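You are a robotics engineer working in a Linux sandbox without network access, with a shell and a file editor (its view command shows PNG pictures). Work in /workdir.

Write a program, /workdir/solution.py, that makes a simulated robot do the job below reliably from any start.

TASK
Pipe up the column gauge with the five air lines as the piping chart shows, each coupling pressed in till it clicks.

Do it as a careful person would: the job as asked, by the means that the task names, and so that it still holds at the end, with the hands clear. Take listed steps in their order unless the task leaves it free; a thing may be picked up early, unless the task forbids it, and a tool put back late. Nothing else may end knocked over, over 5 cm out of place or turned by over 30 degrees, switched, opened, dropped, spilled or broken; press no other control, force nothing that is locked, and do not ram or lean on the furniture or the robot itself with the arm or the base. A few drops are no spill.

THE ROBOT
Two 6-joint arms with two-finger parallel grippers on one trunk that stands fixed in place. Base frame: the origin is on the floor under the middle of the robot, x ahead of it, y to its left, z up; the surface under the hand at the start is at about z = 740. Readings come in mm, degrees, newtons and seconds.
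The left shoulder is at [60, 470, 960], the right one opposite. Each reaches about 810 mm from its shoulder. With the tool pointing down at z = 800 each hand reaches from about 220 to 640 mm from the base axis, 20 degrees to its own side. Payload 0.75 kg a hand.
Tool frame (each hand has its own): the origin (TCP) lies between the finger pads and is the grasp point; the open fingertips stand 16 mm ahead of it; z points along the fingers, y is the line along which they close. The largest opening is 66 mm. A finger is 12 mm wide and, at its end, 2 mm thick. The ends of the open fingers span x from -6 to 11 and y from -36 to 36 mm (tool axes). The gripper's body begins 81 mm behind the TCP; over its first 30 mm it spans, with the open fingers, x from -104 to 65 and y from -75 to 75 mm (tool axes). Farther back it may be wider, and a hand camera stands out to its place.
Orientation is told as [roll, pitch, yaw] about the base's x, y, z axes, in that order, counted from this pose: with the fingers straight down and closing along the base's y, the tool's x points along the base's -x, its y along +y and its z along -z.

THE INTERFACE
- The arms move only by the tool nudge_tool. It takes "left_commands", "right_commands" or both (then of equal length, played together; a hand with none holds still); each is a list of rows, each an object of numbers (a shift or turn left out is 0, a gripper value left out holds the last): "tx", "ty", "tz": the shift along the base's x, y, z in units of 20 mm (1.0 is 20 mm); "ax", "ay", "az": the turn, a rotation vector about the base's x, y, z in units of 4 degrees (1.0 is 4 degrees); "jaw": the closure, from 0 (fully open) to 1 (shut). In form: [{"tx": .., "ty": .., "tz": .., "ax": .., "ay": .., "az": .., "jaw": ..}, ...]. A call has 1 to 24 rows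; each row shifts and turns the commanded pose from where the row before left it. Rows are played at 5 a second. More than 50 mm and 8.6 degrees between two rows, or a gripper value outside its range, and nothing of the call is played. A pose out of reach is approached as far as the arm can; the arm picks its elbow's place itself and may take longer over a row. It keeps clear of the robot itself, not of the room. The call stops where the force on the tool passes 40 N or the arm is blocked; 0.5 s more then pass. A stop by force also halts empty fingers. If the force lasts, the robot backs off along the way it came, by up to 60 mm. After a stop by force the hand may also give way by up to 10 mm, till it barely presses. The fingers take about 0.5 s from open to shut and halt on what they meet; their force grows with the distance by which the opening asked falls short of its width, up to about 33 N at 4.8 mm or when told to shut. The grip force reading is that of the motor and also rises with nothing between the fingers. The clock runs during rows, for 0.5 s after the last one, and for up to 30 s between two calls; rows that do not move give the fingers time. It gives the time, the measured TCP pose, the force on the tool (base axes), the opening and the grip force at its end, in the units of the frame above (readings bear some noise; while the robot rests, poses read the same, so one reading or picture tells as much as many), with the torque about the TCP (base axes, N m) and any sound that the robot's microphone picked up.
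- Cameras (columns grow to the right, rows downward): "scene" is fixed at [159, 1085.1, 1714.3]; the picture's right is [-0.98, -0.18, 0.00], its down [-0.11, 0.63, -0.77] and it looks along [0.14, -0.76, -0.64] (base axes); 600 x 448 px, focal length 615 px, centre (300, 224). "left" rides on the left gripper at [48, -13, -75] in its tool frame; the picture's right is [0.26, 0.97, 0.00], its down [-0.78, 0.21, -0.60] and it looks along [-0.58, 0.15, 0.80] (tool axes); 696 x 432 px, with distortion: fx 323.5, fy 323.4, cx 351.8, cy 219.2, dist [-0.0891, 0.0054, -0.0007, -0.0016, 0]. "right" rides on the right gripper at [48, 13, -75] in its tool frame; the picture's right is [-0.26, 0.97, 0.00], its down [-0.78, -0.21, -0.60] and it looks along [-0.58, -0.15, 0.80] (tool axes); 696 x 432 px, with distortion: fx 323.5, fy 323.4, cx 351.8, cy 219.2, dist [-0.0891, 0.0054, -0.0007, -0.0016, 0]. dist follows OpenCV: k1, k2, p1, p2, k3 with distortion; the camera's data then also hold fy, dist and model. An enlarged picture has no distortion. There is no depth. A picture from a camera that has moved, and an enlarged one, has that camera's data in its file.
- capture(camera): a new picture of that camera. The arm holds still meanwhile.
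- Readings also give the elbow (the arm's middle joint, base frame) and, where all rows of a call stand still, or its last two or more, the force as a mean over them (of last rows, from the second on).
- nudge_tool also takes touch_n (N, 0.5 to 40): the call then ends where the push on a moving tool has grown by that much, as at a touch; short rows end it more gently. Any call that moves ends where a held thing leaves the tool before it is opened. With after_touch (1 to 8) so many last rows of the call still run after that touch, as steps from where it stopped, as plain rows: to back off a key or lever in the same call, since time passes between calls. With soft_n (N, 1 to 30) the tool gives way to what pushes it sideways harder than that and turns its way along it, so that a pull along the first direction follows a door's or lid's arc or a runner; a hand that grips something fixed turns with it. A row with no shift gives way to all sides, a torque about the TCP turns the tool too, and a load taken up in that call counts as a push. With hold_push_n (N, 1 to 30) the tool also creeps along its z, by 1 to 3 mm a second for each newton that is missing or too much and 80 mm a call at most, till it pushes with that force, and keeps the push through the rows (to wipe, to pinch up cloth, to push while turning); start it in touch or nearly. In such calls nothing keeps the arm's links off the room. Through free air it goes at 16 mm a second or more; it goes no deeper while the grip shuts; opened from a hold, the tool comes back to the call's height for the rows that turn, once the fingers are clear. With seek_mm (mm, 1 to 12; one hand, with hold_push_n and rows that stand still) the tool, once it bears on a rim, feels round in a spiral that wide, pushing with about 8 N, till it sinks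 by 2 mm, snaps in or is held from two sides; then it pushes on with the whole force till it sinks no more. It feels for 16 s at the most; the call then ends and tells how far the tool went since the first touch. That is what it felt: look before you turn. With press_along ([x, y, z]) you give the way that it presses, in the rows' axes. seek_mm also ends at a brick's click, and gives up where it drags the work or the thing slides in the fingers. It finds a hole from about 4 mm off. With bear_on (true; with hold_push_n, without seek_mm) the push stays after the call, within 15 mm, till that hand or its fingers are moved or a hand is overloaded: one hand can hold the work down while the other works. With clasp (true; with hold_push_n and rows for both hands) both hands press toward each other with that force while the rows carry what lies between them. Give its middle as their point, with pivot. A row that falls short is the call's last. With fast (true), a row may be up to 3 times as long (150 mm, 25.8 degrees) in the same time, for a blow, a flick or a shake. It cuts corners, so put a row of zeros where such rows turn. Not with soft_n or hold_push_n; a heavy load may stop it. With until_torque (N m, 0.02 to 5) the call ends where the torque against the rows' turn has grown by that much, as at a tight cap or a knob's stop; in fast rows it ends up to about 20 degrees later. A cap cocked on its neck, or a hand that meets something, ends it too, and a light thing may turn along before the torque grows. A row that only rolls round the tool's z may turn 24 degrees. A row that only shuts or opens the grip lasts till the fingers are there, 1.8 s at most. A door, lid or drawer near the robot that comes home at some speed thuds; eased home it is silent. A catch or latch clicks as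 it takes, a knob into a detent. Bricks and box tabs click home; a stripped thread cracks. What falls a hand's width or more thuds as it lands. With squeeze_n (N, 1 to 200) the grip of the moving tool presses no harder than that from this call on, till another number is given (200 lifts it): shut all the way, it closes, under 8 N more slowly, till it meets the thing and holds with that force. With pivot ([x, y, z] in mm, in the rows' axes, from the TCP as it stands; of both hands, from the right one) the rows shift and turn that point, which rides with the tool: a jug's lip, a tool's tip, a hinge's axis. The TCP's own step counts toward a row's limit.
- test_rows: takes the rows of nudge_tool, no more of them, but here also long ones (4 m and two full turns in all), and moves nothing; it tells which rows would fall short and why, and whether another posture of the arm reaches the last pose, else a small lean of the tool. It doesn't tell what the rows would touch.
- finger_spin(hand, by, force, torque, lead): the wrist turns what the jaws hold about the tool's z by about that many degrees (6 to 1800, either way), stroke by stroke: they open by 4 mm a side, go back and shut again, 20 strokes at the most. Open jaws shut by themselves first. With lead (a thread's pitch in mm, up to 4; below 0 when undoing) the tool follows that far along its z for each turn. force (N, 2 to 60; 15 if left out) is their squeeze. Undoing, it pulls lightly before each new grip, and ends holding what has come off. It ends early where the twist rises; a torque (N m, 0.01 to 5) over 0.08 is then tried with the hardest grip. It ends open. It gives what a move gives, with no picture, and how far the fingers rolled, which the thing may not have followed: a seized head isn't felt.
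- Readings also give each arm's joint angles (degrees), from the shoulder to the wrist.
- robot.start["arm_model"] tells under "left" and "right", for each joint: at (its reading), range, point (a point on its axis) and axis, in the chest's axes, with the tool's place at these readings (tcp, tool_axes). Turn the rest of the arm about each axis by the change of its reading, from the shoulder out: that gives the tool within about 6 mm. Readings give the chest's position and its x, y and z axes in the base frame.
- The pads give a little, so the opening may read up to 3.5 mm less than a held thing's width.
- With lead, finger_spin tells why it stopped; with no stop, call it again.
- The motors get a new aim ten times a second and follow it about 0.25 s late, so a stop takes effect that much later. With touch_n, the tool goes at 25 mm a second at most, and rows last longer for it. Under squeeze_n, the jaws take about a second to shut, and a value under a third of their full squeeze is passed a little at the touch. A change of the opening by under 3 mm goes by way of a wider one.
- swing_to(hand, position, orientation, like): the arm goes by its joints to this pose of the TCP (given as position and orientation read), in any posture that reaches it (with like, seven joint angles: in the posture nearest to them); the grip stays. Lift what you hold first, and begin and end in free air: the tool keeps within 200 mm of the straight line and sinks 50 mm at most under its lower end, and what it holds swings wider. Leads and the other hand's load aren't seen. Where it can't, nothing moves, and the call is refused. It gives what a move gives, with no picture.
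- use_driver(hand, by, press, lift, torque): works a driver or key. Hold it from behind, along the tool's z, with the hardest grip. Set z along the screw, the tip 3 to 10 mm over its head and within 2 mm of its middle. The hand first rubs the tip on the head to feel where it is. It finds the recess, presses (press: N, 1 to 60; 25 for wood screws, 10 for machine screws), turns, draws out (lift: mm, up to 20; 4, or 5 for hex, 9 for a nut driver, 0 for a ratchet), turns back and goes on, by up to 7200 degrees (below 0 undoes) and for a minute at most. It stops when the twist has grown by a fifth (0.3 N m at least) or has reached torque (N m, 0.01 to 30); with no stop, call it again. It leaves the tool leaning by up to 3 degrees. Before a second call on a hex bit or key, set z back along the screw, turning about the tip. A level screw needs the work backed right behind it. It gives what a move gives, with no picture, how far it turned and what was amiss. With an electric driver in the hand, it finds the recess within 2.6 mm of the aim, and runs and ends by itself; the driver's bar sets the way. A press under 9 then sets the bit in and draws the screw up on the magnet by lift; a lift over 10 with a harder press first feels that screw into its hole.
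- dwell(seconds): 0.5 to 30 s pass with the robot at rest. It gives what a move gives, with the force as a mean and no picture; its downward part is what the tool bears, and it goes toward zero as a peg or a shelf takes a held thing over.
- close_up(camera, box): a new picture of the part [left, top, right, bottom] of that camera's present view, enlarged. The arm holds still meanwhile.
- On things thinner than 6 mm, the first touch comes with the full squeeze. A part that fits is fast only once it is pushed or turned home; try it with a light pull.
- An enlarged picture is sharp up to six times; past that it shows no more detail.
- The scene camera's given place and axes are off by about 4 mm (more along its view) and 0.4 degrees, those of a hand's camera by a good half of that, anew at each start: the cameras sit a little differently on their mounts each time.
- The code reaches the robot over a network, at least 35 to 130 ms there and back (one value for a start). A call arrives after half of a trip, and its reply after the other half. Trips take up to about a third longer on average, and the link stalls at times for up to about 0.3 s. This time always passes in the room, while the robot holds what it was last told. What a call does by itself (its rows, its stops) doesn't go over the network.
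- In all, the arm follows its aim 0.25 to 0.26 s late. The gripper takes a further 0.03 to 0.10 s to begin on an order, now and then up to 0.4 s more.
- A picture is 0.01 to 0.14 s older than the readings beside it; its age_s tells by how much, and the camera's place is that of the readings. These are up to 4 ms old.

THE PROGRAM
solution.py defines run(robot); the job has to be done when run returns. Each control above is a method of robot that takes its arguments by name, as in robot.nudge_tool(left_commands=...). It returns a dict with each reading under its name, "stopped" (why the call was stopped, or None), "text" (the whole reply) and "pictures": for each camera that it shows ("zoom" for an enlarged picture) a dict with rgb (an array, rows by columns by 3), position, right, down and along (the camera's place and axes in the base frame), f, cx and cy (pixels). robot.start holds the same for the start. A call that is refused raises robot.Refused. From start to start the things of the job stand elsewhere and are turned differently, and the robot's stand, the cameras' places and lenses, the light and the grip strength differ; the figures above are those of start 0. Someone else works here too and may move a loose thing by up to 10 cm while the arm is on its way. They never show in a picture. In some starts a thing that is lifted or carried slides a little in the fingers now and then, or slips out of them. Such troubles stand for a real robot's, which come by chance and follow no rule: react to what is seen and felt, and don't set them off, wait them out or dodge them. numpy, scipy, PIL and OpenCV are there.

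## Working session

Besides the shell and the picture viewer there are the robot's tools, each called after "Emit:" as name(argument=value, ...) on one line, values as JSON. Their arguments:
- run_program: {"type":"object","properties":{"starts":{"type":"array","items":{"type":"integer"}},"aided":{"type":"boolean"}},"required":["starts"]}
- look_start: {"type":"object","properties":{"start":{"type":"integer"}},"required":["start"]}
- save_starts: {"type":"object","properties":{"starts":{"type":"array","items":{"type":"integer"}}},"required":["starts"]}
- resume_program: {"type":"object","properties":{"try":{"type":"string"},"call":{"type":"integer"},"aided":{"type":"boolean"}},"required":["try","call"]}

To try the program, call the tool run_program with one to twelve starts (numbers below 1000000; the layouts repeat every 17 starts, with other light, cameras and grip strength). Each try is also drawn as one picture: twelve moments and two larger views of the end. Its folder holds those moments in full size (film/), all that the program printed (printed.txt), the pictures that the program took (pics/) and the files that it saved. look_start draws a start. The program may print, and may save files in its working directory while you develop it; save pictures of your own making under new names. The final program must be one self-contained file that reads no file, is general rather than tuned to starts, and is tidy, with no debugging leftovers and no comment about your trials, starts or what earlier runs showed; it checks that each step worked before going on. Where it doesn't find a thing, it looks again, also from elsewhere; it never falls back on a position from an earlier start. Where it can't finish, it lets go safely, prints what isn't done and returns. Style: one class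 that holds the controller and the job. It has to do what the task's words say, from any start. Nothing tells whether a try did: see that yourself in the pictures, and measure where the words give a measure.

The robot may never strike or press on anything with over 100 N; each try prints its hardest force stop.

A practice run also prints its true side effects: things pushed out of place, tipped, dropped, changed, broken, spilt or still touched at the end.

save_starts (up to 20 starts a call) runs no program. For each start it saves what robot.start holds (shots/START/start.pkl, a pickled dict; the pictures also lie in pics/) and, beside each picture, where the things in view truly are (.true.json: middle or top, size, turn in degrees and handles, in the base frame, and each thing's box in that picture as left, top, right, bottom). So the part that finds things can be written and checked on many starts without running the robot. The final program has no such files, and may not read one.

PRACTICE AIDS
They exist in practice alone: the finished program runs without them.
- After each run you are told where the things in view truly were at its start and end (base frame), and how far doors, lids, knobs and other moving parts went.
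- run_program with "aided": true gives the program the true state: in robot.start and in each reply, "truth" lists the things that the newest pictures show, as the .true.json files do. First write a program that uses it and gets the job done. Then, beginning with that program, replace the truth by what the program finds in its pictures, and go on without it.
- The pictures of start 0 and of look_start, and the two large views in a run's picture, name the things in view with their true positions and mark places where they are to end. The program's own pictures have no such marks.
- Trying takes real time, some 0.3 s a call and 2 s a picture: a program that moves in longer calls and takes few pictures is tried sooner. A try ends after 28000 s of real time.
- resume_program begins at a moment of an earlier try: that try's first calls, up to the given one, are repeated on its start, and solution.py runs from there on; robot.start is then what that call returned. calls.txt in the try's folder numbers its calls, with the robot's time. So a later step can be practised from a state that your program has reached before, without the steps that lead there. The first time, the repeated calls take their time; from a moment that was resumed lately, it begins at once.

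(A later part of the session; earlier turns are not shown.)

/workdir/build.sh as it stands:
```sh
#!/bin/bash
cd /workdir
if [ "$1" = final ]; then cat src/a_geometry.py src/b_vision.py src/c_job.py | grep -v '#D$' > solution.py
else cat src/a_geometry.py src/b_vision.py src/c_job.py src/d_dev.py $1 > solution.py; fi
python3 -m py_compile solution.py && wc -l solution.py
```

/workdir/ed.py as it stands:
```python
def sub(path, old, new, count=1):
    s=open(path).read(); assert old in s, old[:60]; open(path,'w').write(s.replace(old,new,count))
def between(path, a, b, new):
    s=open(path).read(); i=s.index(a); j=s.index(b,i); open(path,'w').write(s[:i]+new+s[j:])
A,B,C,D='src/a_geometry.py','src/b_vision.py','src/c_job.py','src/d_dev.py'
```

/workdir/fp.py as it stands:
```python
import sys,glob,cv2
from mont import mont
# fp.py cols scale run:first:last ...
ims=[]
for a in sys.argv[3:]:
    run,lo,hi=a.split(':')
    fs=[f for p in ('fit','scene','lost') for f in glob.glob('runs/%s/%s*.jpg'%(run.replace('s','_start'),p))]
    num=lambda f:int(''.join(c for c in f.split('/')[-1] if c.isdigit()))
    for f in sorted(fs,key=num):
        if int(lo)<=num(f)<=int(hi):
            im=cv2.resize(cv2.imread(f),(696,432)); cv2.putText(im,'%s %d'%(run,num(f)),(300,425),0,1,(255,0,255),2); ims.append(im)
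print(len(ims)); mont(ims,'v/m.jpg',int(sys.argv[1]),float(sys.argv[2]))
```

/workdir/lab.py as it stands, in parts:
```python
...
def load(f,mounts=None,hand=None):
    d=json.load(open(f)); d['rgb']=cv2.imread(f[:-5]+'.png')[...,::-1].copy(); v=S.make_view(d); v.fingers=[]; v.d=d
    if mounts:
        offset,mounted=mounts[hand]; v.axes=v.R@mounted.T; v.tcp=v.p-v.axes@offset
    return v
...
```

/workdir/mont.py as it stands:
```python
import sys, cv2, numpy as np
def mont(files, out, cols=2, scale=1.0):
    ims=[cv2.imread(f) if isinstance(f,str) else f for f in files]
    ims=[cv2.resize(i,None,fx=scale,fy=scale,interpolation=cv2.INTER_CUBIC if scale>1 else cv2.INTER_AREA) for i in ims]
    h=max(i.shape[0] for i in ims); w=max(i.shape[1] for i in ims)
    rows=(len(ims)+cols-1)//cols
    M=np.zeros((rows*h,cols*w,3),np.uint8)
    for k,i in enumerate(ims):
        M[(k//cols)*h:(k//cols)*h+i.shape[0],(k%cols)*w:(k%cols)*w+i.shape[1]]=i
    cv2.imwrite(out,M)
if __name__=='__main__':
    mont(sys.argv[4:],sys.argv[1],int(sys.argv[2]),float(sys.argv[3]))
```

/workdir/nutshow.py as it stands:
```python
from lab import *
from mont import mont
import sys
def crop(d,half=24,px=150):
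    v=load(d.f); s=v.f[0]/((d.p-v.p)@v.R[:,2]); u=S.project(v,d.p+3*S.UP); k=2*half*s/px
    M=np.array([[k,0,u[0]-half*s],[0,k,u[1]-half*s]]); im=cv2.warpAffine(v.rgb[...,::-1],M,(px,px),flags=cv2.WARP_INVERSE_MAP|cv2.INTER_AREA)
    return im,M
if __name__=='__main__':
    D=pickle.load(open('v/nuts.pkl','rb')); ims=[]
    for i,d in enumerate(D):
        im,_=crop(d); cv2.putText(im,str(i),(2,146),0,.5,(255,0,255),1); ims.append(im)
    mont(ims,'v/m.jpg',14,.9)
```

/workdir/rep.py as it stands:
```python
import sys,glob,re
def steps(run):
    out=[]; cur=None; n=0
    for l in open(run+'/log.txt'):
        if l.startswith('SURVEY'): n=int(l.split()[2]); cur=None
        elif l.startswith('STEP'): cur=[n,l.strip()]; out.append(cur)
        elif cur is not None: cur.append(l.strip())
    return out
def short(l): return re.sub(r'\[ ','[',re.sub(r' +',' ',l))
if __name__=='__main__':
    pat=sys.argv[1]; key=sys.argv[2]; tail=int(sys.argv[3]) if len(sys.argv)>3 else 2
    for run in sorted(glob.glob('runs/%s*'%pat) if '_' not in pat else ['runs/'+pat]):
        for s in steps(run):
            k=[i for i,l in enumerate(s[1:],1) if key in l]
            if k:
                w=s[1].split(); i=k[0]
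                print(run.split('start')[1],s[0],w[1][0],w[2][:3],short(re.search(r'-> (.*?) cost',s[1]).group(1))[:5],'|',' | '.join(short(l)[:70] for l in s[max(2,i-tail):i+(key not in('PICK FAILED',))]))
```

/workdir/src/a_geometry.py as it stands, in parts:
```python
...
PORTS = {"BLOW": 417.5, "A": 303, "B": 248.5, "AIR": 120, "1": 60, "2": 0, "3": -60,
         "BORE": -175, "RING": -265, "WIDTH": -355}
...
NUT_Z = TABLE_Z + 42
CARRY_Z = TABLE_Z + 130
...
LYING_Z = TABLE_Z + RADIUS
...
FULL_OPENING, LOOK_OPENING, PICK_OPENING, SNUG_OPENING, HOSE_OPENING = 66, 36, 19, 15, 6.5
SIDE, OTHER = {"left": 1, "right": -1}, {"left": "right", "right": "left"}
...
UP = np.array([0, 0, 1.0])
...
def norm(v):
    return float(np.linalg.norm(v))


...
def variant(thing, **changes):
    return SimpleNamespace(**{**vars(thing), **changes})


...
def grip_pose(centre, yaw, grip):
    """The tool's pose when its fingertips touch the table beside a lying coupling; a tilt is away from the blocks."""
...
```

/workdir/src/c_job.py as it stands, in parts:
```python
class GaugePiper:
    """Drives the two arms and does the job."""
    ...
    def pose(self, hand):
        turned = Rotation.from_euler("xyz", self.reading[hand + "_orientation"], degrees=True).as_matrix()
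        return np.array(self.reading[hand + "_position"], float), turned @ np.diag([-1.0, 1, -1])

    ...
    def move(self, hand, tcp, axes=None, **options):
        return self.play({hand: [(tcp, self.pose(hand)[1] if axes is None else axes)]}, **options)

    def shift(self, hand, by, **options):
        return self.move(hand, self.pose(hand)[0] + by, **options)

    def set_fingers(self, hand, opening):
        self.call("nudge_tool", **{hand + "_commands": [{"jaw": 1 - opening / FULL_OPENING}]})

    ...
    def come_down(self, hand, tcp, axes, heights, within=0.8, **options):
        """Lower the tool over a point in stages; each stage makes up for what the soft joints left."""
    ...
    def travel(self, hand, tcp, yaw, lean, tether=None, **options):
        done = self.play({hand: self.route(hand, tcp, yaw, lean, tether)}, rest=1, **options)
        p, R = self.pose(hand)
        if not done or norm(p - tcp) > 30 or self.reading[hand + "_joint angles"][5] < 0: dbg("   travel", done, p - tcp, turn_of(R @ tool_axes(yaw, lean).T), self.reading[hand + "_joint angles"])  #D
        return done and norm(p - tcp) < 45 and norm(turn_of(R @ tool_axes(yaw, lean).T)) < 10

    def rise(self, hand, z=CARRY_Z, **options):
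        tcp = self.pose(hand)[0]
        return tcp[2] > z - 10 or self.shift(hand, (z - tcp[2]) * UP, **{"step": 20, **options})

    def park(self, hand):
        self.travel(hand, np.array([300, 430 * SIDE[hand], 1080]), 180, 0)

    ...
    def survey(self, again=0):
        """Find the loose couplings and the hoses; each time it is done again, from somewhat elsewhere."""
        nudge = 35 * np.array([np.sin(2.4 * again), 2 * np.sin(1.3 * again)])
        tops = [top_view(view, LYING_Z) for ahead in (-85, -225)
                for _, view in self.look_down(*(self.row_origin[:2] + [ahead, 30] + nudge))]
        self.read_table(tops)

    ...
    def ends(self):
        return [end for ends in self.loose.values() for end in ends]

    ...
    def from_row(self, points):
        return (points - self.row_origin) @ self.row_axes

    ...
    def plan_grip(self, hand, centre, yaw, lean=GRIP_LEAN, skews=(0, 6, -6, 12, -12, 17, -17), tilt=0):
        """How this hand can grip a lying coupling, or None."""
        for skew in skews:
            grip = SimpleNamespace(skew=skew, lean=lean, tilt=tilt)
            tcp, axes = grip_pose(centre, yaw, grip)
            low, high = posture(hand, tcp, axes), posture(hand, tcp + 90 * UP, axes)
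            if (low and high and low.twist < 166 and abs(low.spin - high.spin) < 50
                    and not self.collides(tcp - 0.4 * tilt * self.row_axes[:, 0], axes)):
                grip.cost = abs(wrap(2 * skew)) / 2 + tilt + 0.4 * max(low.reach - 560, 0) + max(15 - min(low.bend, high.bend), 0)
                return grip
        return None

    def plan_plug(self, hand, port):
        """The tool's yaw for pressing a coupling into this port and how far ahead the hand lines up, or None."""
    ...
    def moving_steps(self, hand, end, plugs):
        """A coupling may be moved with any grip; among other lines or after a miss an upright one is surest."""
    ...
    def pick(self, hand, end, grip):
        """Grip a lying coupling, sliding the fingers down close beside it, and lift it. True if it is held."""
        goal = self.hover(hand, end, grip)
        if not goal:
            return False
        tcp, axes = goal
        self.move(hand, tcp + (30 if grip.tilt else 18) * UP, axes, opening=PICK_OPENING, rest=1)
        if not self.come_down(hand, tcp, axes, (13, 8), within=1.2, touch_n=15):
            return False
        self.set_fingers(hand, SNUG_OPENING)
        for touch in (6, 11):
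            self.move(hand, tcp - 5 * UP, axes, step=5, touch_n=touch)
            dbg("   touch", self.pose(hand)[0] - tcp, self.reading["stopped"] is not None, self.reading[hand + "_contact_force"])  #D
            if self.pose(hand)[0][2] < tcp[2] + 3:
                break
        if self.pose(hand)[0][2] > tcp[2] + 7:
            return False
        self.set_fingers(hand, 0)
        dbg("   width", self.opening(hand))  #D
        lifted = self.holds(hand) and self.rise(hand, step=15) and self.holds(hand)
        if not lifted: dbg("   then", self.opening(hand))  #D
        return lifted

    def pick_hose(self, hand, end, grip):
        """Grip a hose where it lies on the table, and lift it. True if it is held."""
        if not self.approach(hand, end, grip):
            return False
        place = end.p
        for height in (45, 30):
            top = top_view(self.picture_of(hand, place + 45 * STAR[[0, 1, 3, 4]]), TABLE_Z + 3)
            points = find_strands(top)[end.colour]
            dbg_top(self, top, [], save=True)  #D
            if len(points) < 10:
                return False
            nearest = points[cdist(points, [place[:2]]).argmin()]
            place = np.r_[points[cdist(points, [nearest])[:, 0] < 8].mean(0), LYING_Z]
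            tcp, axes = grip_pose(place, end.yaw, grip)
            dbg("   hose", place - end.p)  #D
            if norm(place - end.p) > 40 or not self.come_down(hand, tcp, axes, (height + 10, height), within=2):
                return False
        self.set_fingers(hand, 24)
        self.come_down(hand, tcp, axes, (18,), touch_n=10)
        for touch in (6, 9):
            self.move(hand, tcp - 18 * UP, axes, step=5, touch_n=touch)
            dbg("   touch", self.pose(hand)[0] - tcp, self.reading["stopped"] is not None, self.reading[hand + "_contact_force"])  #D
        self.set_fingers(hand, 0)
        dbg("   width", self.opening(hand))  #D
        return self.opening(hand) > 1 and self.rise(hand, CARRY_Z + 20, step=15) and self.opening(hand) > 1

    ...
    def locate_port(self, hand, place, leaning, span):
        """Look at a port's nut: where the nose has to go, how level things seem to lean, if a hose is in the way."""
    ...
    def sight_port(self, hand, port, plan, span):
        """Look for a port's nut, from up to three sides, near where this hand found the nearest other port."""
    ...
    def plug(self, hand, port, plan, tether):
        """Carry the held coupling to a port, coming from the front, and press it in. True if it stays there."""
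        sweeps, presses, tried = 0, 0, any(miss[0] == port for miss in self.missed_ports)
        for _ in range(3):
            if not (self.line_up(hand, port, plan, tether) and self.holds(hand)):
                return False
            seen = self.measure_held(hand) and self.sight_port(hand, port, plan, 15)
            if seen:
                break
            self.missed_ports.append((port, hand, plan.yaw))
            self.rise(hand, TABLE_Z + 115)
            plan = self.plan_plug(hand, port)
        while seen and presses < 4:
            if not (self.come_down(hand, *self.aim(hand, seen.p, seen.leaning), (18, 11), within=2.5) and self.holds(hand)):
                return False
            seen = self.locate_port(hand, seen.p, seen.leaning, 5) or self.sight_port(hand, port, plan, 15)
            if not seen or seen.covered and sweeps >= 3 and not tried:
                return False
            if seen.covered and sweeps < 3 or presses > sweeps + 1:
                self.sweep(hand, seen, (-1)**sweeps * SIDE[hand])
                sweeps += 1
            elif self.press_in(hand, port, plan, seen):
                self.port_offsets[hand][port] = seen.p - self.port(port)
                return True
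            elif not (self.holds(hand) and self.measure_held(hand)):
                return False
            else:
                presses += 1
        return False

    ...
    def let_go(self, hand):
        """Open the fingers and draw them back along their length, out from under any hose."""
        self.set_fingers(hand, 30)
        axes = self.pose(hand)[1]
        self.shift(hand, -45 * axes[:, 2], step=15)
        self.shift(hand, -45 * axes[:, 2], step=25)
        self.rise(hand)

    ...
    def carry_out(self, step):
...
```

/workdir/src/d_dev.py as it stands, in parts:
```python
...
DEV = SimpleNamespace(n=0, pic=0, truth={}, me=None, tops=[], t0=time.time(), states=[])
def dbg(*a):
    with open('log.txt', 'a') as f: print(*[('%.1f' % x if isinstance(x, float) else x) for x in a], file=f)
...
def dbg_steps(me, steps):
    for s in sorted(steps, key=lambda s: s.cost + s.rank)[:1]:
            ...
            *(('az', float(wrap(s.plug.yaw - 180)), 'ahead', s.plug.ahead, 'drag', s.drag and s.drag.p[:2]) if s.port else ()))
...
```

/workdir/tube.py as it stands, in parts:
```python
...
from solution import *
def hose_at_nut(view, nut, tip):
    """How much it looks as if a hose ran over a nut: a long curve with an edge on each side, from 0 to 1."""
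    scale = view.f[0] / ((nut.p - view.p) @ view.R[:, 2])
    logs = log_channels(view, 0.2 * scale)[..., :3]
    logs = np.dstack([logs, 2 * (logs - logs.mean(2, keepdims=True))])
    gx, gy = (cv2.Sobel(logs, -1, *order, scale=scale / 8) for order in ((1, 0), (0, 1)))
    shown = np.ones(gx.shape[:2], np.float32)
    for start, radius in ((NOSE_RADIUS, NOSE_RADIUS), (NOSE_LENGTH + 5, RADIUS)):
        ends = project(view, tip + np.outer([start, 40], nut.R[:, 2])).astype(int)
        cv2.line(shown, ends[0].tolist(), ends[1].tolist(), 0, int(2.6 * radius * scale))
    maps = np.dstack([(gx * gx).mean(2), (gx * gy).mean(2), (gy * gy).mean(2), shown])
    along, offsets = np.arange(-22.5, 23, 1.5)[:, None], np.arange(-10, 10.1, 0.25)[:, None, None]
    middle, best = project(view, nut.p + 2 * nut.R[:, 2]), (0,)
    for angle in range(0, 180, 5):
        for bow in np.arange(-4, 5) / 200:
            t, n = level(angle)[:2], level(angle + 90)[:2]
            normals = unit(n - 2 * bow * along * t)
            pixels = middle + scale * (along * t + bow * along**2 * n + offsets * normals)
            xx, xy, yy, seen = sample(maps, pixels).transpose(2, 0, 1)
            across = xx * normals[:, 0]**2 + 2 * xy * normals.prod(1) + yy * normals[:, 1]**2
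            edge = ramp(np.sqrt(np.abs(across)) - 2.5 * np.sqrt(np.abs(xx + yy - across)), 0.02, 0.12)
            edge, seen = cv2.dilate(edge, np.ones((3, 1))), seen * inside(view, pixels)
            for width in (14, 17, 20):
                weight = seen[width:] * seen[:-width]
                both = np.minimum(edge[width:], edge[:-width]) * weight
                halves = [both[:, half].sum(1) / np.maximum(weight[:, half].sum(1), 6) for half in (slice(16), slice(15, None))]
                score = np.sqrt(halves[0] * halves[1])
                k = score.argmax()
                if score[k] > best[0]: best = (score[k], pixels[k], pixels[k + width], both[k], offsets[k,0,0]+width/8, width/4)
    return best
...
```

View /workdir/v/m.jpg

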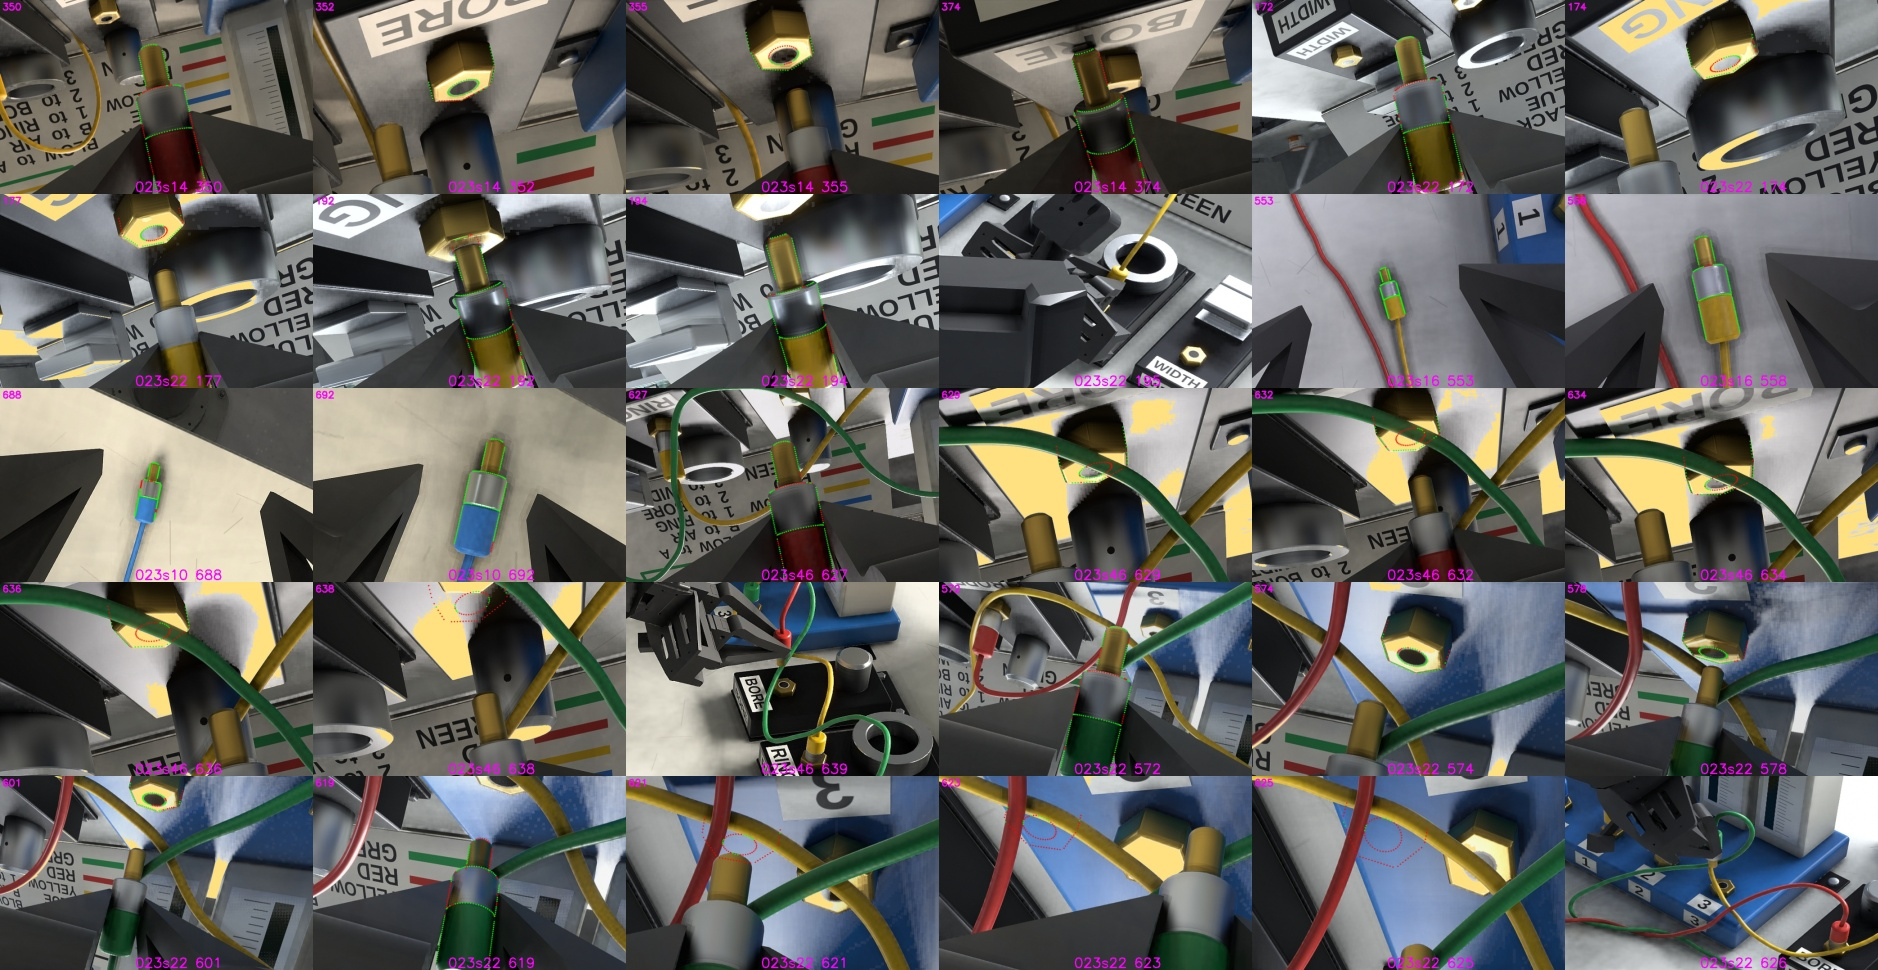

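```bash
cd /workdir && python3 - <<'E'
from ed import *
sub(B,'np.arange(-10, 10.1, 0.25)','np.arange(-8.75, 9, 0.25)')
sub(C,'''            seen = self.locate_port(hand, seen.p, seen.leaning, 5) or self.sight_port(hand, port, plan, 15)
''','''            seen = (self.locate_port(hand, seen.p, seen.leaning, 5) or seen.covered and sweeps < 3 and seen
                    or self.sight_port(hand, port, plan, 15))
''')
E
cat > x/e7.py <<'E'


DEV.k = 0
def pipe_up(me):
    plugs = {(hand, port): me.plan_plug(hand, port) for hand in SIDE for port in PORTS}
    for hand, pickend, x in (('right', min, -53), ('left', max, -49)):
        me.survey()
        end = pickend(me.loose['yellow'], key=lambda e: e.p[1])
        grip = me.plan_grip(hand, end.p, end.yaw) or me.plan_grip(hand, end.p, end.yaw, 0)
        me.park(OTHER[hand])
        if not grip or not me.pick(hand, end, grip): dbg('no pick'); me.let_go(hand); continue
        names = ('3', 'RING') if hand == 'right' else ('AIR', 'A')
        y = min((PORTS[n] for n in names), key=lambda y: abs(y - me.from_row(end.p)[1]))
        spot = me.row_origin + me.row_axes @ [x, y, LYING_Z - NUT_Z]; yaw = 90 * SIDE[hand]
        tcp, axes = grip_pose(spot, yaw, variant(grip, tilt=20))
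        me.travel(hand, np.r_[tcp[:2] - [70, 0], CARRY_Z], yaw + grip.skew, grip.lean)
        me.move(hand, tcp + [-25, 0, 50], axes, step=20); me.move(hand, tcp + [-25, 0, 8], axes, step=10); me.move(hand, tcp + [15, 0, 8], axes, step=5, touch_n=6)
        me.shift(hand, [-4, 0, -14], step=5, touch_n=6); me.set_fingers(hand, 18); me.shift(hand, -60 * axes[:, 2], step=10); me.rise(hand)
        for _ in range(2):
            me.survey()
            end = min(me.ends(), key=lambda e: norm(e.p - spot)); dbg('NEAR', me.from_row(end.p), end.yaw)
            steps = [s for h in SIDE for s in me.moving_steps(h, end, plugs)]
            if not steps: dbg('no steps'); continue
            dbg_steps(me, steps); n = len(me.missed_grips)
            me.carry_out(min(steps, key=lambda s: s.cost + s.rank))
            if n == len(me.missed_grips): break
GaugePiper.pipe_up = pipe_up
E
./build.sh x/e7.py; sed -i 's/^def hose_at_nut/def old_hose_at_nut/' tube.py; python3 - <<'E'
from lab import *
D=pickle.load(open('v/nuts.pkl','rb'))
print([(i,round(float(S.hose_at_nut(load(D[i].f),D[i],D[i].tip)),2)) for i in (35,56,132,122,99,94,9,48,95,80)])
E
```

```text
1588 solution.py
[(35, 0.82), (56, 0.95), (132, 0.89), (122, 0.76), (99, 0.36), (94, 0.22), (9, 0.58), (48, 0.3), (95, 0.46), (80, 0.38)]
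```

Emit:
run_program(starts=[0,2,3,4,12,14], aided=true)

```text
start 0: the program ran to its end; ended at 175 s after 155 calls; force stops 0; side effects: none; picture: runs/024_start0/film.png
truly, at the start (base frame, mm): black air line middle [349.0, 240.0, 743.0]; black coupling middle [378.0, 409.0, 747.0], turned -12.0 degrees; black coupling middle [321.0, 71.0, 747.0], turned -12.0 degrees; blue air line middle [350.0, -181.0, 743.0]; blue coupling middle [328.0, -2.0, 747.0], turned 10.0 degrees; blue coupling middle [378.0, -359.0, 747.0], turned 2.0 degrees; yellow air line middle [421.0, -67.0, 742.0]; yellow coupling middle [441.0, 213.0, 747.0], turned -6.0 degrees; yellow coupling middle [411.0, -346.0, 747.0], turned -10.0 degrees; red air line middle [349.0, 23.0, 743.0]; red coupling middle [362.0, 234.0, 747.0], turned -7.0 degrees; red coupling middle [320.0, -185.0, 747.0], turned -99.0 degrees; green air line middle [439.0, 55.0, 744.0]; green coupling middle [482.0, 293.0, 747.0], turned -9.0 degrees; green coupling middle [280.0, -1.0, 747.0], turned 141.0 degrees
truly, at the end (base frame, mm): black air line middle [349.0, 240.0, 743.0]; black coupling middle [378.0, 409.0, 747.0], turned -12.0 degrees; black coupling middle [321.0, 71.0, 747.0], turned -12.0 degrees; blue air line middle [349.0, -181.0, 743.0]; blue coupling middle [327.0, -2.0, 747.0], turned 18.0 degrees; blue coupling middle [378.0, -360.0, 747.0], turned 118.0 degrees; yellow air line middle [414.0, -91.0, 742.0]; yellow coupling middle [393.0, 181.0, 747.0], turned -9.0 degrees; yellow coupling middle [413.0, -359.0, 747.0], turned 176.0 degrees; red air line middle [336.0, 28.0, 744.0]; red coupling middle [365.0, 235.0, 747.0], turned -3.0 degrees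; red coupling middle [250.0, -157.0, 747.0], turned 142.0 degrees; green air line middle [451.0, 57.0, 745.0]; green coupling middle [485.0, 294.0, 747.0], turned 6.0 degrees; green coupling middle [282.0, 1.0, 747.0], turned 52.0 degrees
Not done: the black line is not in port BLOW or A.
Not done: the blue line is not in port B or AIR.
Not done: the yellow line is not in port 1 or RING.
Not done: the red line is not in port 2 or BORE.
Not done: the green line is not in port 3 or WIDTH.
RESULT 0 misses 0 0

start 2: the program ran to its end; ended at 200 s after 171 calls; force stops 0; side effects: none; picture: runs/024_start2/film.png
truly, at the start (base frame, mm): black air line middle [363.0, 237.0, 743.0]; black coupling middle [394.0, 406.0, 747.0], turned -19.0 degrees; black coupling middle [331.0, 69.0, 747.0], turned -15.0 degrees; blue air line middle [377.0, -252.0, 743.0]; blue coupling middle [382.0, -70.0, 747.0], turned -3.0 degrees; blue coupling middle [373.0, -433.0, 747.0], turned -3.0 degrees; yellow air line middle [359.0, -6.0, 742.0]; yellow coupling middle [399.0, 273.0, 747.0], turned -15.0 degrees; yellow coupling middle [319.0, -284.0, 747.0], turned -14.0 degrees; red air line middle [321.0, 178.0, 743.0]; red coupling middle [338.0, 389.0, 747.0], turned -6.0 degrees; red coupling middle [304.0, -32.0, 747.0], turned -6.0 degrees; green air line middle [370.0, -6.0, 744.0]; green coupling middle [357.0, 264.0, 747.0], turned -82.0 degrees; green coupling middle [359.0, -277.0, 747.0], turned -5.0 degrees
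truly, at the end (base frame, mm): black air line middle [363.0, 237.0, 743.0]; black coupling middle [395.0, 406.0, 747.0], turned 14.0 degrees; black coupling middle [334.0, 68.0, 747.0], turned 93.0 degrees; blue air line middle [379.0, -251.0, 743.0]; blue coupling middle [392.0, -70.0, 747.0], turned 176.0 degrees; blue coupling middle [373.0, -433.0, 747.0], turned 5.0 degrees; yellow air line middle [378.0, 24.0, 742.0]; yellow coupling middle [443.0, 289.0, 747.0], turned 1.0 degrees; yellow coupling middle [330.0, -247.0, 747.0], turned 29.0 degrees; red air line middle [321.0, 178.0, 743.0]; red coupling middle [338.0, 389.0, 747.0], turned -6.0 degrees; red coupling middle [304.0, -32.0, 747.0], turned -6.0 degrees; green air line middle [355.0, 6.0, 744.0]; green coupling middle [356.0, 277.0, 747.0], turned 179.0 degrees; green coupling middle [361.0, -266.0, 747.0], turned -1.0 degrees
Not done: the black line is not in port BLOW or A.
Not done: the blue line is not in port B or AIR.
Not done: the yellow line is not in port 1 or RING.
Not done: the red line is not in port 2 or BORE.
Not done: the green line is not in port 3 or WIDTH.
RESULT 0 misses 2 0

start 3: the program ran to its end; ended at 112 s after 97 calls; force stops 0; side effects: none; picture: runs/024_start3/film.png
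truly, at the start (base frame, mm): black air line middle [414.0, 229.0, 743.0]; black coupling middle [453.0, 395.0, 747.0], turned -15.0 degrees; black coupling middle [375.0, 62.0, 747.0], turned -16.0 degrees; blue air line middle [427.0, -252.0, 743.0]; blue coupling middle [480.0, -79.0, 747.0], turned -19.0 degrees; blue coupling middle [371.0, -425.0, 747.0], turned -26.0 degrees; yellow air line middle [509.0, -159.0, 742.0]; yellow coupling middle [517.0, 122.0, 747.0], turned -4.0 degrees; yellow coupling middle [500.0, -441.0, 747.0], turned -4.0 degrees; red air line middle [419.0, -29.0, 743.0]; red coupling middle [428.0, 182.0, 747.0], turned -2.0 degrees; red coupling middle [391.0, -237.0, 747.0], turned -16.0 degrees; green air line middle [448.0, -51.0, 743.0]; green coupling middle [468.0, 220.0, 747.0], turned -5.0 degrees; green coupling middle [430.0, -321.0, 747.0], turned -8.0 degrees
truly, at the end (base frame, mm): black air line middle [414.0, 229.0, 743.0]; black coupling middle [375.0, 62.0, 747.0], turned -16.0 degrees; blue air line middle [426.0, -252.0, 743.0]; blue coupling middle [466.0, -75.0, 747.0], turned -8.0 degrees; blue coupling middle [371.0, -425.0, 747.0], turned 148.0 degrees; yellow air line middle [499.0, -190.0, 744.0]; yellow coupling middle [514.0, 87.0, 747.0], turned 176.0 degrees; yellow coupling middle [440.0, -451.0, 747.0], turned -26.0 degrees; red air line middle [419.0, -29.0, 743.0]; red coupling middle [428.0, 182.0, 747.0], turned -2.0 degrees; red coupling middle [391.0, -237.0, 747.0], turned -16.0 degrees; green air line middle [448.0, -51.0, 743.0]; green coupling middle [468.0, 220.0, 747.0], turned -7.0 degrees; green coupling middle [430.0, -321.0, 747.0], turned -13.0 degrees
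Not done: the black line is not in port BLOW or A.
Not done: the blue line is not in port B or AIR.
Not done: the yellow line is not in port 1 or RING.
Not done: the red line is not in port 2 or BORE.
Not done: the green line is not in port 3 or WIDTH.
RESULT 0 misses 0 0

start 4: the program ran to its end; ended at 181 s after 151 calls; force stops 0; side effects: none; picture: runs/024_start4/film.png
truly, at the start (base frame, mm): black air line middle [385.0, 362.0, 743.0]; black coupling middle [408.0, 532.0, 747.0], turned -10.0 degrees; black coupling middle [363.0, 192.0, 747.0], turned -10.0 degrees; blue air line middle [409.0, -147.0, 743.0]; blue coupling middle [382.0, 33.0, 747.0], turned 2.0 degrees; blue coupling middle [431.0, -327.0, 747.0], turned -1.0 degrees; yellow air line middle [497.0, 90.0, 742.0]; yellow coupling middle [507.0, 372.0, 747.0], turned -5.0 degrees; yellow coupling middle [488.0, -191.0, 747.0], turned -4.0 degrees; red air line middle [414.0, 46.0, 743.0]; red coupling middle [418.0, 256.0, 747.0], turned -8.0 degrees; red coupling middle [382.0, -159.0, 747.0], turned -108.0 degrees; green air line middle [447.0, 51.0, 742.0]; green coupling middle [464.0, 322.0, 747.0], turned -4.0 degrees; green coupling middle [430.0, -220.0, 747.0], turned -3.0 degrees
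truly, at the end (base frame, mm): black air line middle [385.0, 362.0, 743.0]; black coupling middle [408.0, 532.0, 747.0], turned -10.0 degrees; black coupling middle [363.0, 192.0, 747.0], turned -10.0 degrees; blue air line middle [409.0, -147.0, 743.0]; blue coupling middle [382.0, 33.0, 747.0], turned 4.0 degrees; blue coupling middle [431.0, -327.0, 747.0], turned 7.0 degrees; yellow air line middle [476.0, 36.0, 743.0]; yellow coupling middle [409.0, 297.0, 747.0], turned -174.0 degrees; yellow coupling middle [475.0, -220.0, 747.0], turned -18.0 degrees; red air line middle [414.0, 48.0, 745.0]; red coupling middle [424.0, 259.0, 747.0], turned -4.0 degrees; red coupling middle [378.0, -158.0, 747.0], turned 160.0 degrees; green air line middle [439.0, 52.0, 742.0]; green coupling middle [464.0, 322.0, 747.0], turned -7.0 degrees; green coupling middle [434.0, -219.0, 747.0], turned -4.0 degrees
Not done: the black line is not in port BLOW or A.
Not done: the blue line is not in port B or AIR.
Not done: the yellow line is not in port 1 or RING.
Not done: the red line is not in port 2 or BORE.
Not done: the green line is not in port 3 or WIDTH.
RESULT 0 misses 0 0

start 12: the program ran to its end; ended at 173 s after 157 calls; force stops 0; side effects: none; picture: runs/024_start12/film.png
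truly, at the start (base frame, mm): black air line middle [286.0, 245.0, 743.0]; black coupling middle [284.0, 417.0, 747.0], turned -2.0 degrees; black coupling middle [288.0, 74.0, 747.0], turned -2.0 degrees; blue air line middle [405.0, -182.0, 745.0]; blue coupling middle [449.0, -8.0, 747.0], turned 166.0 degrees; blue coupling middle [386.0, -362.0, 747.0], turned -6.0 degrees; yellow air line middle [458.0, -18.0, 742.0]; yellow coupling middle [472.0, 263.0, 747.0], turned -5.0 degrees; yellow coupling middle [445.0, -299.0, 747.0], turned -5.0 degrees; red air line middle [399.0, 126.0, 744.0]; red coupling middle [351.0, 331.0, 747.0], turned 6.0 degrees; red coupling middle [436.0, -79.0, 747.0], turned -178.0 degrees; green air line middle [392.0, 25.0, 742.0]; green coupling middle [430.0, 293.0, 747.0], turned -8.0 degrees; green coupling middle [354.0, -243.0, 747.0], turned -14.0 degrees
truly, at the end (base frame, mm): black air line middle [286.0, 245.0, 743.0]; black coupling middle [284.0, 417.0, 747.0], turned -2.0 degrees; black coupling middle [288.0, 74.0, 747.0], turned -2.0 degrees; blue air line middle [409.0, -182.0, 745.0]; blue coupling middle [444.0, -4.0, 747.0], turned 174.0 degrees; blue coupling middle [386.0, -362.0, 747.0], turned -6.0 degrees; yellow air line middle [436.0, 64.0, 743.0]; yellow coupling middle [397.0, 335.0, 747.0], turned -178.0 degrees; yellow coupling middle [490.0, -205.0, 747.0], turned 154.0 degrees; red air line middle [396.0, 126.0, 744.0]; red coupling middle [350.0, 332.0, 747.0], turned 6.0 degrees; red coupling middle [442.0, -79.0, 747.0], turned 161.0 degrees; green air line middle [391.0, 25.0, 742.0]; green coupling middle [430.0, 293.0, 747.0], turned -7.0 degrees; green coupling middle [354.0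, -243.0, 747.0], turned -14.0 degrees
Not done: the black line is not in port BLOW or A.
Not done: the blue line is not in port B or AIR.
Not done: the yellow line is not in port 1 or RING.
Not done: the red line is not in port 2 or BORE.
Not done: the green line is not in port 3 or WIDTH.
RESULT 0 misses 1 0

start 14: the program ran to its end; ended at 156 s after 139 calls; force stops 0; side effects: none; picture: runs/024_start14/film.png
truly, at the start (base frame, mm): black air line middle [379.0, 209.0, 743.0]; black coupling middle [332.0, 374.0, 747.0], turned 14.0 degrees; black coupling middle [426.0, 44.0, 747.0], turned 13.0 degrees; blue air line middle [314.0, -273.0, 743.0]; blue coupling middle [285.0, -94.0, 747.0], turned 7.0 degrees; blue coupling middle [342.0, -453.0, 747.0], turned 7.0 degrees; yellow air line middle [449.0, -24.0, 742.0]; yellow coupling middle [441.0, 257.0, 747.0], turned -1.0 degrees; yellow coupling middle [458.0, -305.0, 747.0], turned -1.0 degrees; red air line middle [359.0, 54.0, 743.0]; red coupling middle [336.0, 264.0, 747.0], turned 5.0 degrees; red coupling middle [381.0, -157.0, 747.0], turned 5.0 degrees; green air line middle [384.0, -71.0, 742.0]; green coupling middle [373.0, 200.0, 747.0], turned -1.0 degrees; green coupling middle [395.0, -342.0, 747.0], turned 0.0 degrees
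truly, at the end (base frame, mm): black air line middle [370.0, 208.0, 743.0]; black coupling middle [333.0, 375.0, 747.0], turned 19.0 degrees; black coupling middle [383.0, 37.0, 747.0], turned -177.0 degrees; blue air line middle [314.0, -273.0, 743.0]; blue coupling middle [285.0, -94.0, 747.0], turned 7.0 degrees; blue coupling middle [342.0, -453.0, 747.0], turned 7.0 degrees; yellow air line middle [439.0, 21.0, 743.0]; yellow coupling middle [392.0, 288.0, 747.0], turned -175.0 degrees; yellow coupling middle [495.0, -243.0, 747.0], turned -1.0 degrees; red air line middle [359.0, 54.0, 743.0]; red coupling middle [336.0, 264.0, 747.0], turned 5.0 degrees; red coupling middle [381.0, -157.0, 747.0], turned 5.0 degrees; green air line middle [382.0, -71.0, 742.0]; green coupling middle [367.0, 200.0, 747.0], turned -1.0 degrees; green coupling middle [395.0, -342.0, 747.0], turned 0.0 degrees
Not done: the black line is not in port BLOW or A.
Not done: the blue line is not in port B or AIR.
Not done: the yellow line is not in port 1 or RING.
Not done: the red line is not in port 2 or BORE.
Not done: the green line is not in port 3 or WIDTH.
RESULT 0 misses 0 0
```

```bash
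cd /workdir; for s in 0 2 3 4 12 14; do echo "== $s"; grep -E "NEAR|STEP|FAILED|STOP|REACH|travel|route|HEARD|no |touch|width" runs/024_start$s/log.txt | cut -c1-130 | sed 's/array//; s/  */ /g; s/cost.*rank [0-9.]*//' | awk '/NEAR/{p=1} p' ; done
```

```text
== 0
NEAR [ -51.4 -264.6 -35. ] -97.1
STEP right yellow [ 483.8 -282.7] -> (([ 395.7, -428.4]), -94)  lean 33 skew 0 tilt 20 tail 0
 touch [ 1.7 -0.1 -0.8] True [-0.5, -0.8, -0.7]
 width 12.1
 touch [ 1. -2.4 3.9] False [-0.6, 1.3, 0.9]
 touch [ 1.2 -3.3 1.1] False [-2.0, 2.1, 9.0]
 width 12.3
NEAR [-44.6 123.3 -35. ] 75.6
STEP left yellow [489.4 105.3] -> (([393.7, 171.6]), 90)  lean 18 skew 10 tilt 20 tail 0
 touch [ 2.4 -1.1 4.8] False [-3.2, 2.1, 3.1]
 touch [ 1.6 -1.5 2.7] True [-1.6, 2.6, 1.0]
 width 12.3
== 2
NEAR [ -55.8 -266.9 -35. ] -72.6
STEP right yellow [ 432.7 -286.6] -> (([ 313.3, -308.9]), -98)  lean 33 skew 0 tilt 20 tail 0
 touch [ 1.1 -0.1 3.8] True [-2.0, 0.1, 5.3]
 touch [1.1 0. 3.8] True [-1.8, -2.0, 5.4]
 width 12.7
 touch [ 0.2 0. -2.4] False [-2.1, 2.2, 7.0]
 width 12.6
NEAR [-47.4 305.5 -35. ] 93.5
STEP left yellow [445.1 285.7] -> (([282.5, 291.3]), 94)  lean 33 skew 180 tilt 20 tail 0
 PICK FAILED
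NEAR [-46.9 306.3 -35. ] 94.0
STEP left yellow [445.6 286.5] -> (([282.5, 291.3]), 95)  lean -15 skew 0 tilt 20 tail 0
 PICK FAILED
== 3
NEAR [ -92. -292.1 -35. ] -105.2
STEP right yellow [ 493.4 -410. ] -> (([ 445.1, -447.5]), -97)  lean 33 skew 180 tilt 0 tail 0
 touch [-0.2 1.3 -2.7] False [-3.1, -0.3, 5.7]
 width 12.8
no pick
== 4
NEAR [ -50.8 -255.6 -35. ] -65.0
STEP right yellow [ 531.7 -226.1] -> (([ 477.1, -259.8]), -92)  lean 33 skew 0 tilt 20 tail 0
 touch [-0.8 -1.1 -2.6] True [-2.7, -2.4, 1.4]
 width 12.7
 touch [-0.5 0.2 -2.1] False [-0.4, -0.8, 5.7]
 width 12.7
NEAR [-51. 285.9 -35. ] 80.4
STEP left yellow [538.1 315.4] -> (([414., 301.]), 96)  lean 33 skew 0 tilt 20 tail 0
 touch [ 1.1 -1.5 -1.8] False [-0.8, 0.8, 2.9]
 width 12.4
== 12
NEAR [ -51.6 -264.2 -35. ] -91.6
STEP right yellow [ 484.6 -288.1] -> (([ 396. , -433.8]), -96)  lean 33 skew 0 tilt 20 tail 0
 touch [1. 0.8 6.5] True [-2.2, -1.7, 2.0]
 touch [0.8 1.2 6.1] True [-2.3, -1.1, 2.3]
 width 0.0
 PICK FAILED
NEAR [ -44.5 -262.1 -35. ] -92.6
no steps
 touch [-0.1 -1.1 -3. ] False [-0.6, 2.0, 1.4]
 width 12.9
NEAR [-45.7 303.2 -35. ] 67.0
STEP left yellow [491.3 279.2] -> (([397. , 326.2]), 99)  lean 33 skew 0 tilt 20 tail 0
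 touch [-1.2 1.3 -3.9] False [-2.0, 0.7, 1.4]
 width 12.9
== 14
NEAR [ -44.8 -262.2 -35. ] -90.5
no steps
NEAR [ -41.2 -255.8 -35. ] -90.9
no steps
 touch [-0.2 -0.7 -2.9] False [-3.6, 2.9, 5.0]
 width 12.4
NEAR [-45.8 291.9 -35. ] 73.0
STEP left yellow [478.5 270.3] -> (([384.2, 287.7]), 100)  lean 33 skew 0 tilt 20 tail 0
 touch [-0. 0.5 -2.9] False [-1.5, 1.6, 2.8]
 width 12.0
```

```bash
cd /workdir && python3 - <<'E'
from rep import steps,short
for r in ('024_start2','024_start12'):
  for s in steps('runs/'+r):
    if any('FAILED' in l for l in s[1:]): print(s[0],' | '.join(short(l)[:70] for l in s[2:12]))
import glob,pickle,numpy as np,solution
for run in sorted(glob.glob('runs/020*')+glob.glob('runs/023*')):
    seen=[]
    for f in sorted(glob.glob(run+'/state*.pkl'),key=lambda f:int(f.split('state')[1][:-4])):
        st=pickle.load(open(f,'rb'))
        for c,es in st['loose'].items():
            for e in es:
                x=((e.p-st['row_origin'])@st['row_axes'])[0]
                if x>-72 and e.score>.6 and not any(c==k and np.linalg.norm(e.p-p)<30 for k,p in seen): seen.append((c,e.p)); print(run[5:],f.split('state')[1][:-4],c,round(x),round(e.yaw),end='; ')
E
python3 fp.py 4 0.5 024s2:130:160 024s12:55:80
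```

```text
119 lying 1.00 [-3. 10.3 0. ] | fit 0.99 [-0.3 0.4 2.2] -0.1 | down miss [-0.2 -0.2 -0.1] 0 | fit 0.99 [-2.2 0.5 -2.4] 0.4 | PICK FAILED
143 lying 1.00 [1.1 0.2 0. ] | fit 0.95 [-2.2 1.2 5.2] -0.2 | down miss [-1.6 0.7 -0.8] 1 | fit 0.85 [-0.5 1.7 -0.8] 0.4 | PICK FAILED
48 lying 1.00 [-0.2 2. 0. ] | fit 0.95 [-0.5 0.6 1.6] 0.2 | down miss [-1.8 -1.6 -2.5] 0 | fit 0.67 [0.8 0.5 -0.5] 0.1 | down miss [-0.5 0. -0.2] 0 | touch [1. 0.8 6.5] True [-2.2, -1.7, 2.0] | touch [0.8 1.2 6.1] True [-2.3, -1.1, 2.3] | width 0.0 | then 0.0 | PICK FAILED
020_start0 027 green -59 84; 020_start11 797 blue -49 -99; 020_start11 923 blue -39 -48; 020_start12 033 yellow -67 89; 020_start12 924 red -51 160; 020_start3 025 yellow -72 88; 020_start5 025 yellow -70 87; 020_start6 026 blue -54 46; 020_start6 653 blue -53 -160; 020_start7 025 red -58 -63; 020_start8 025 yellow -57 88; 020_start8 104 yellow -72 -92; 020_start9 025 blue -71 -71; 020_start9 025 yellow -72 87; 020_start9 638 green -63 94; 023_start10 025 yellow -52 68; 023_start10 574 green -65 94; 023_start13 025 yellow -71 92; 023_start13 025 yellow -69 -89; 023_start13 510 blue -56 6; 023_start13 542 blue -59 -8; 023_start13 624 blue -62 -71; 023_start15 606 yellow -72 50; 023_start15 848 yellow -55 -37; 023_start22 025 yellow -69 87; 023_start22 644 green -72 -126; 023_start26 401 yellow -71 87; 023_start37 025 yellow -72 88; 023_start46 025 yellow -67 87; 023_start46 381 blue -71 -112; 3
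```

View /workdir/v/m.jpg

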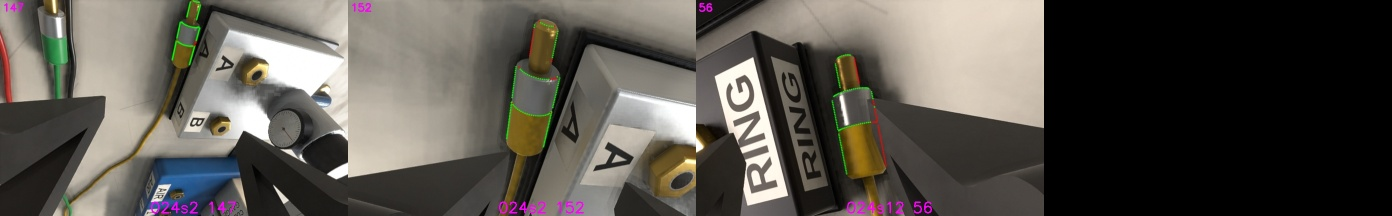

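```bash
cd /workdir && python3 - <<'E'
from ed import *
sub(C,'tcp - 0.4 * tilt * self.row_axes[:, 0]','tcp - 0.8 * tilt * self.row_axes[:, 0]')
sub(C,'''        self.move(hand, tcp + (30 if grip.tilt else 18) * UP, axes, opening=PICK_OPENING, rest=1)
        if not self.come_down(hand, tcp, axes, (13, 8), within=1.2, touch_n=15):
            return False
''','''        self.move(hand, tcp + (34 if grip.tilt else 18) * UP, axes, opening=PICK_OPENING, rest=1)
        if grip.tilt:
            tcp = self.rake(hand, tcp, axes)
        elif not self.come_down(hand, tcp, axes, (13, 8), within=1.2, touch_n=15):
            return False
''')
sub(C,'''    def pick_hose(self, hand, end, grip):
''','''    def rake(self, hand, tcp, axes):
        """Feel down a block's front, then draw the coupling between the fingers away from it. Gives the new place."""
        front = -self.row_axes[:, 0]
        for aside in (1, 3, 5, 7):
            self.come_down(hand, tcp + aside * front, axes, (38, 33), within=1.2, touch_n=10)
            self.move(hand, tcp + aside * front + 12 * UP, step=5, touch_n=6)
            dbg("   rake", aside, self.pose(hand)[0] - tcp, self.reading["stopped"] is not None)  #D
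            if self.pose(hand)[0][2] < tcp[2] + 18:
                break
        self.move(hand, tcp + aside * front, step=5, touch_n=5)
        dbg("   rake", self.pose(hand)[0] - tcp, self.reading["stopped"] is not None)  #D
        self.shift(hand, 30 * front, step=6)
        return np.r_[self.pose(hand)[0][:2], tcp[2]]

    def pick_hose(self, hand, end, grip):
''')
E
sed -i "s/tcp + \[15, 0, 8\]/tcp + [22, 0, 8]/; s/me.shift(hand, \[-4, 0, -14\]/me.shift(hand, [-1, 0, -14]/" x/e7.py; ./build.sh x/e7.py
```

```text
1604 solution.py
```

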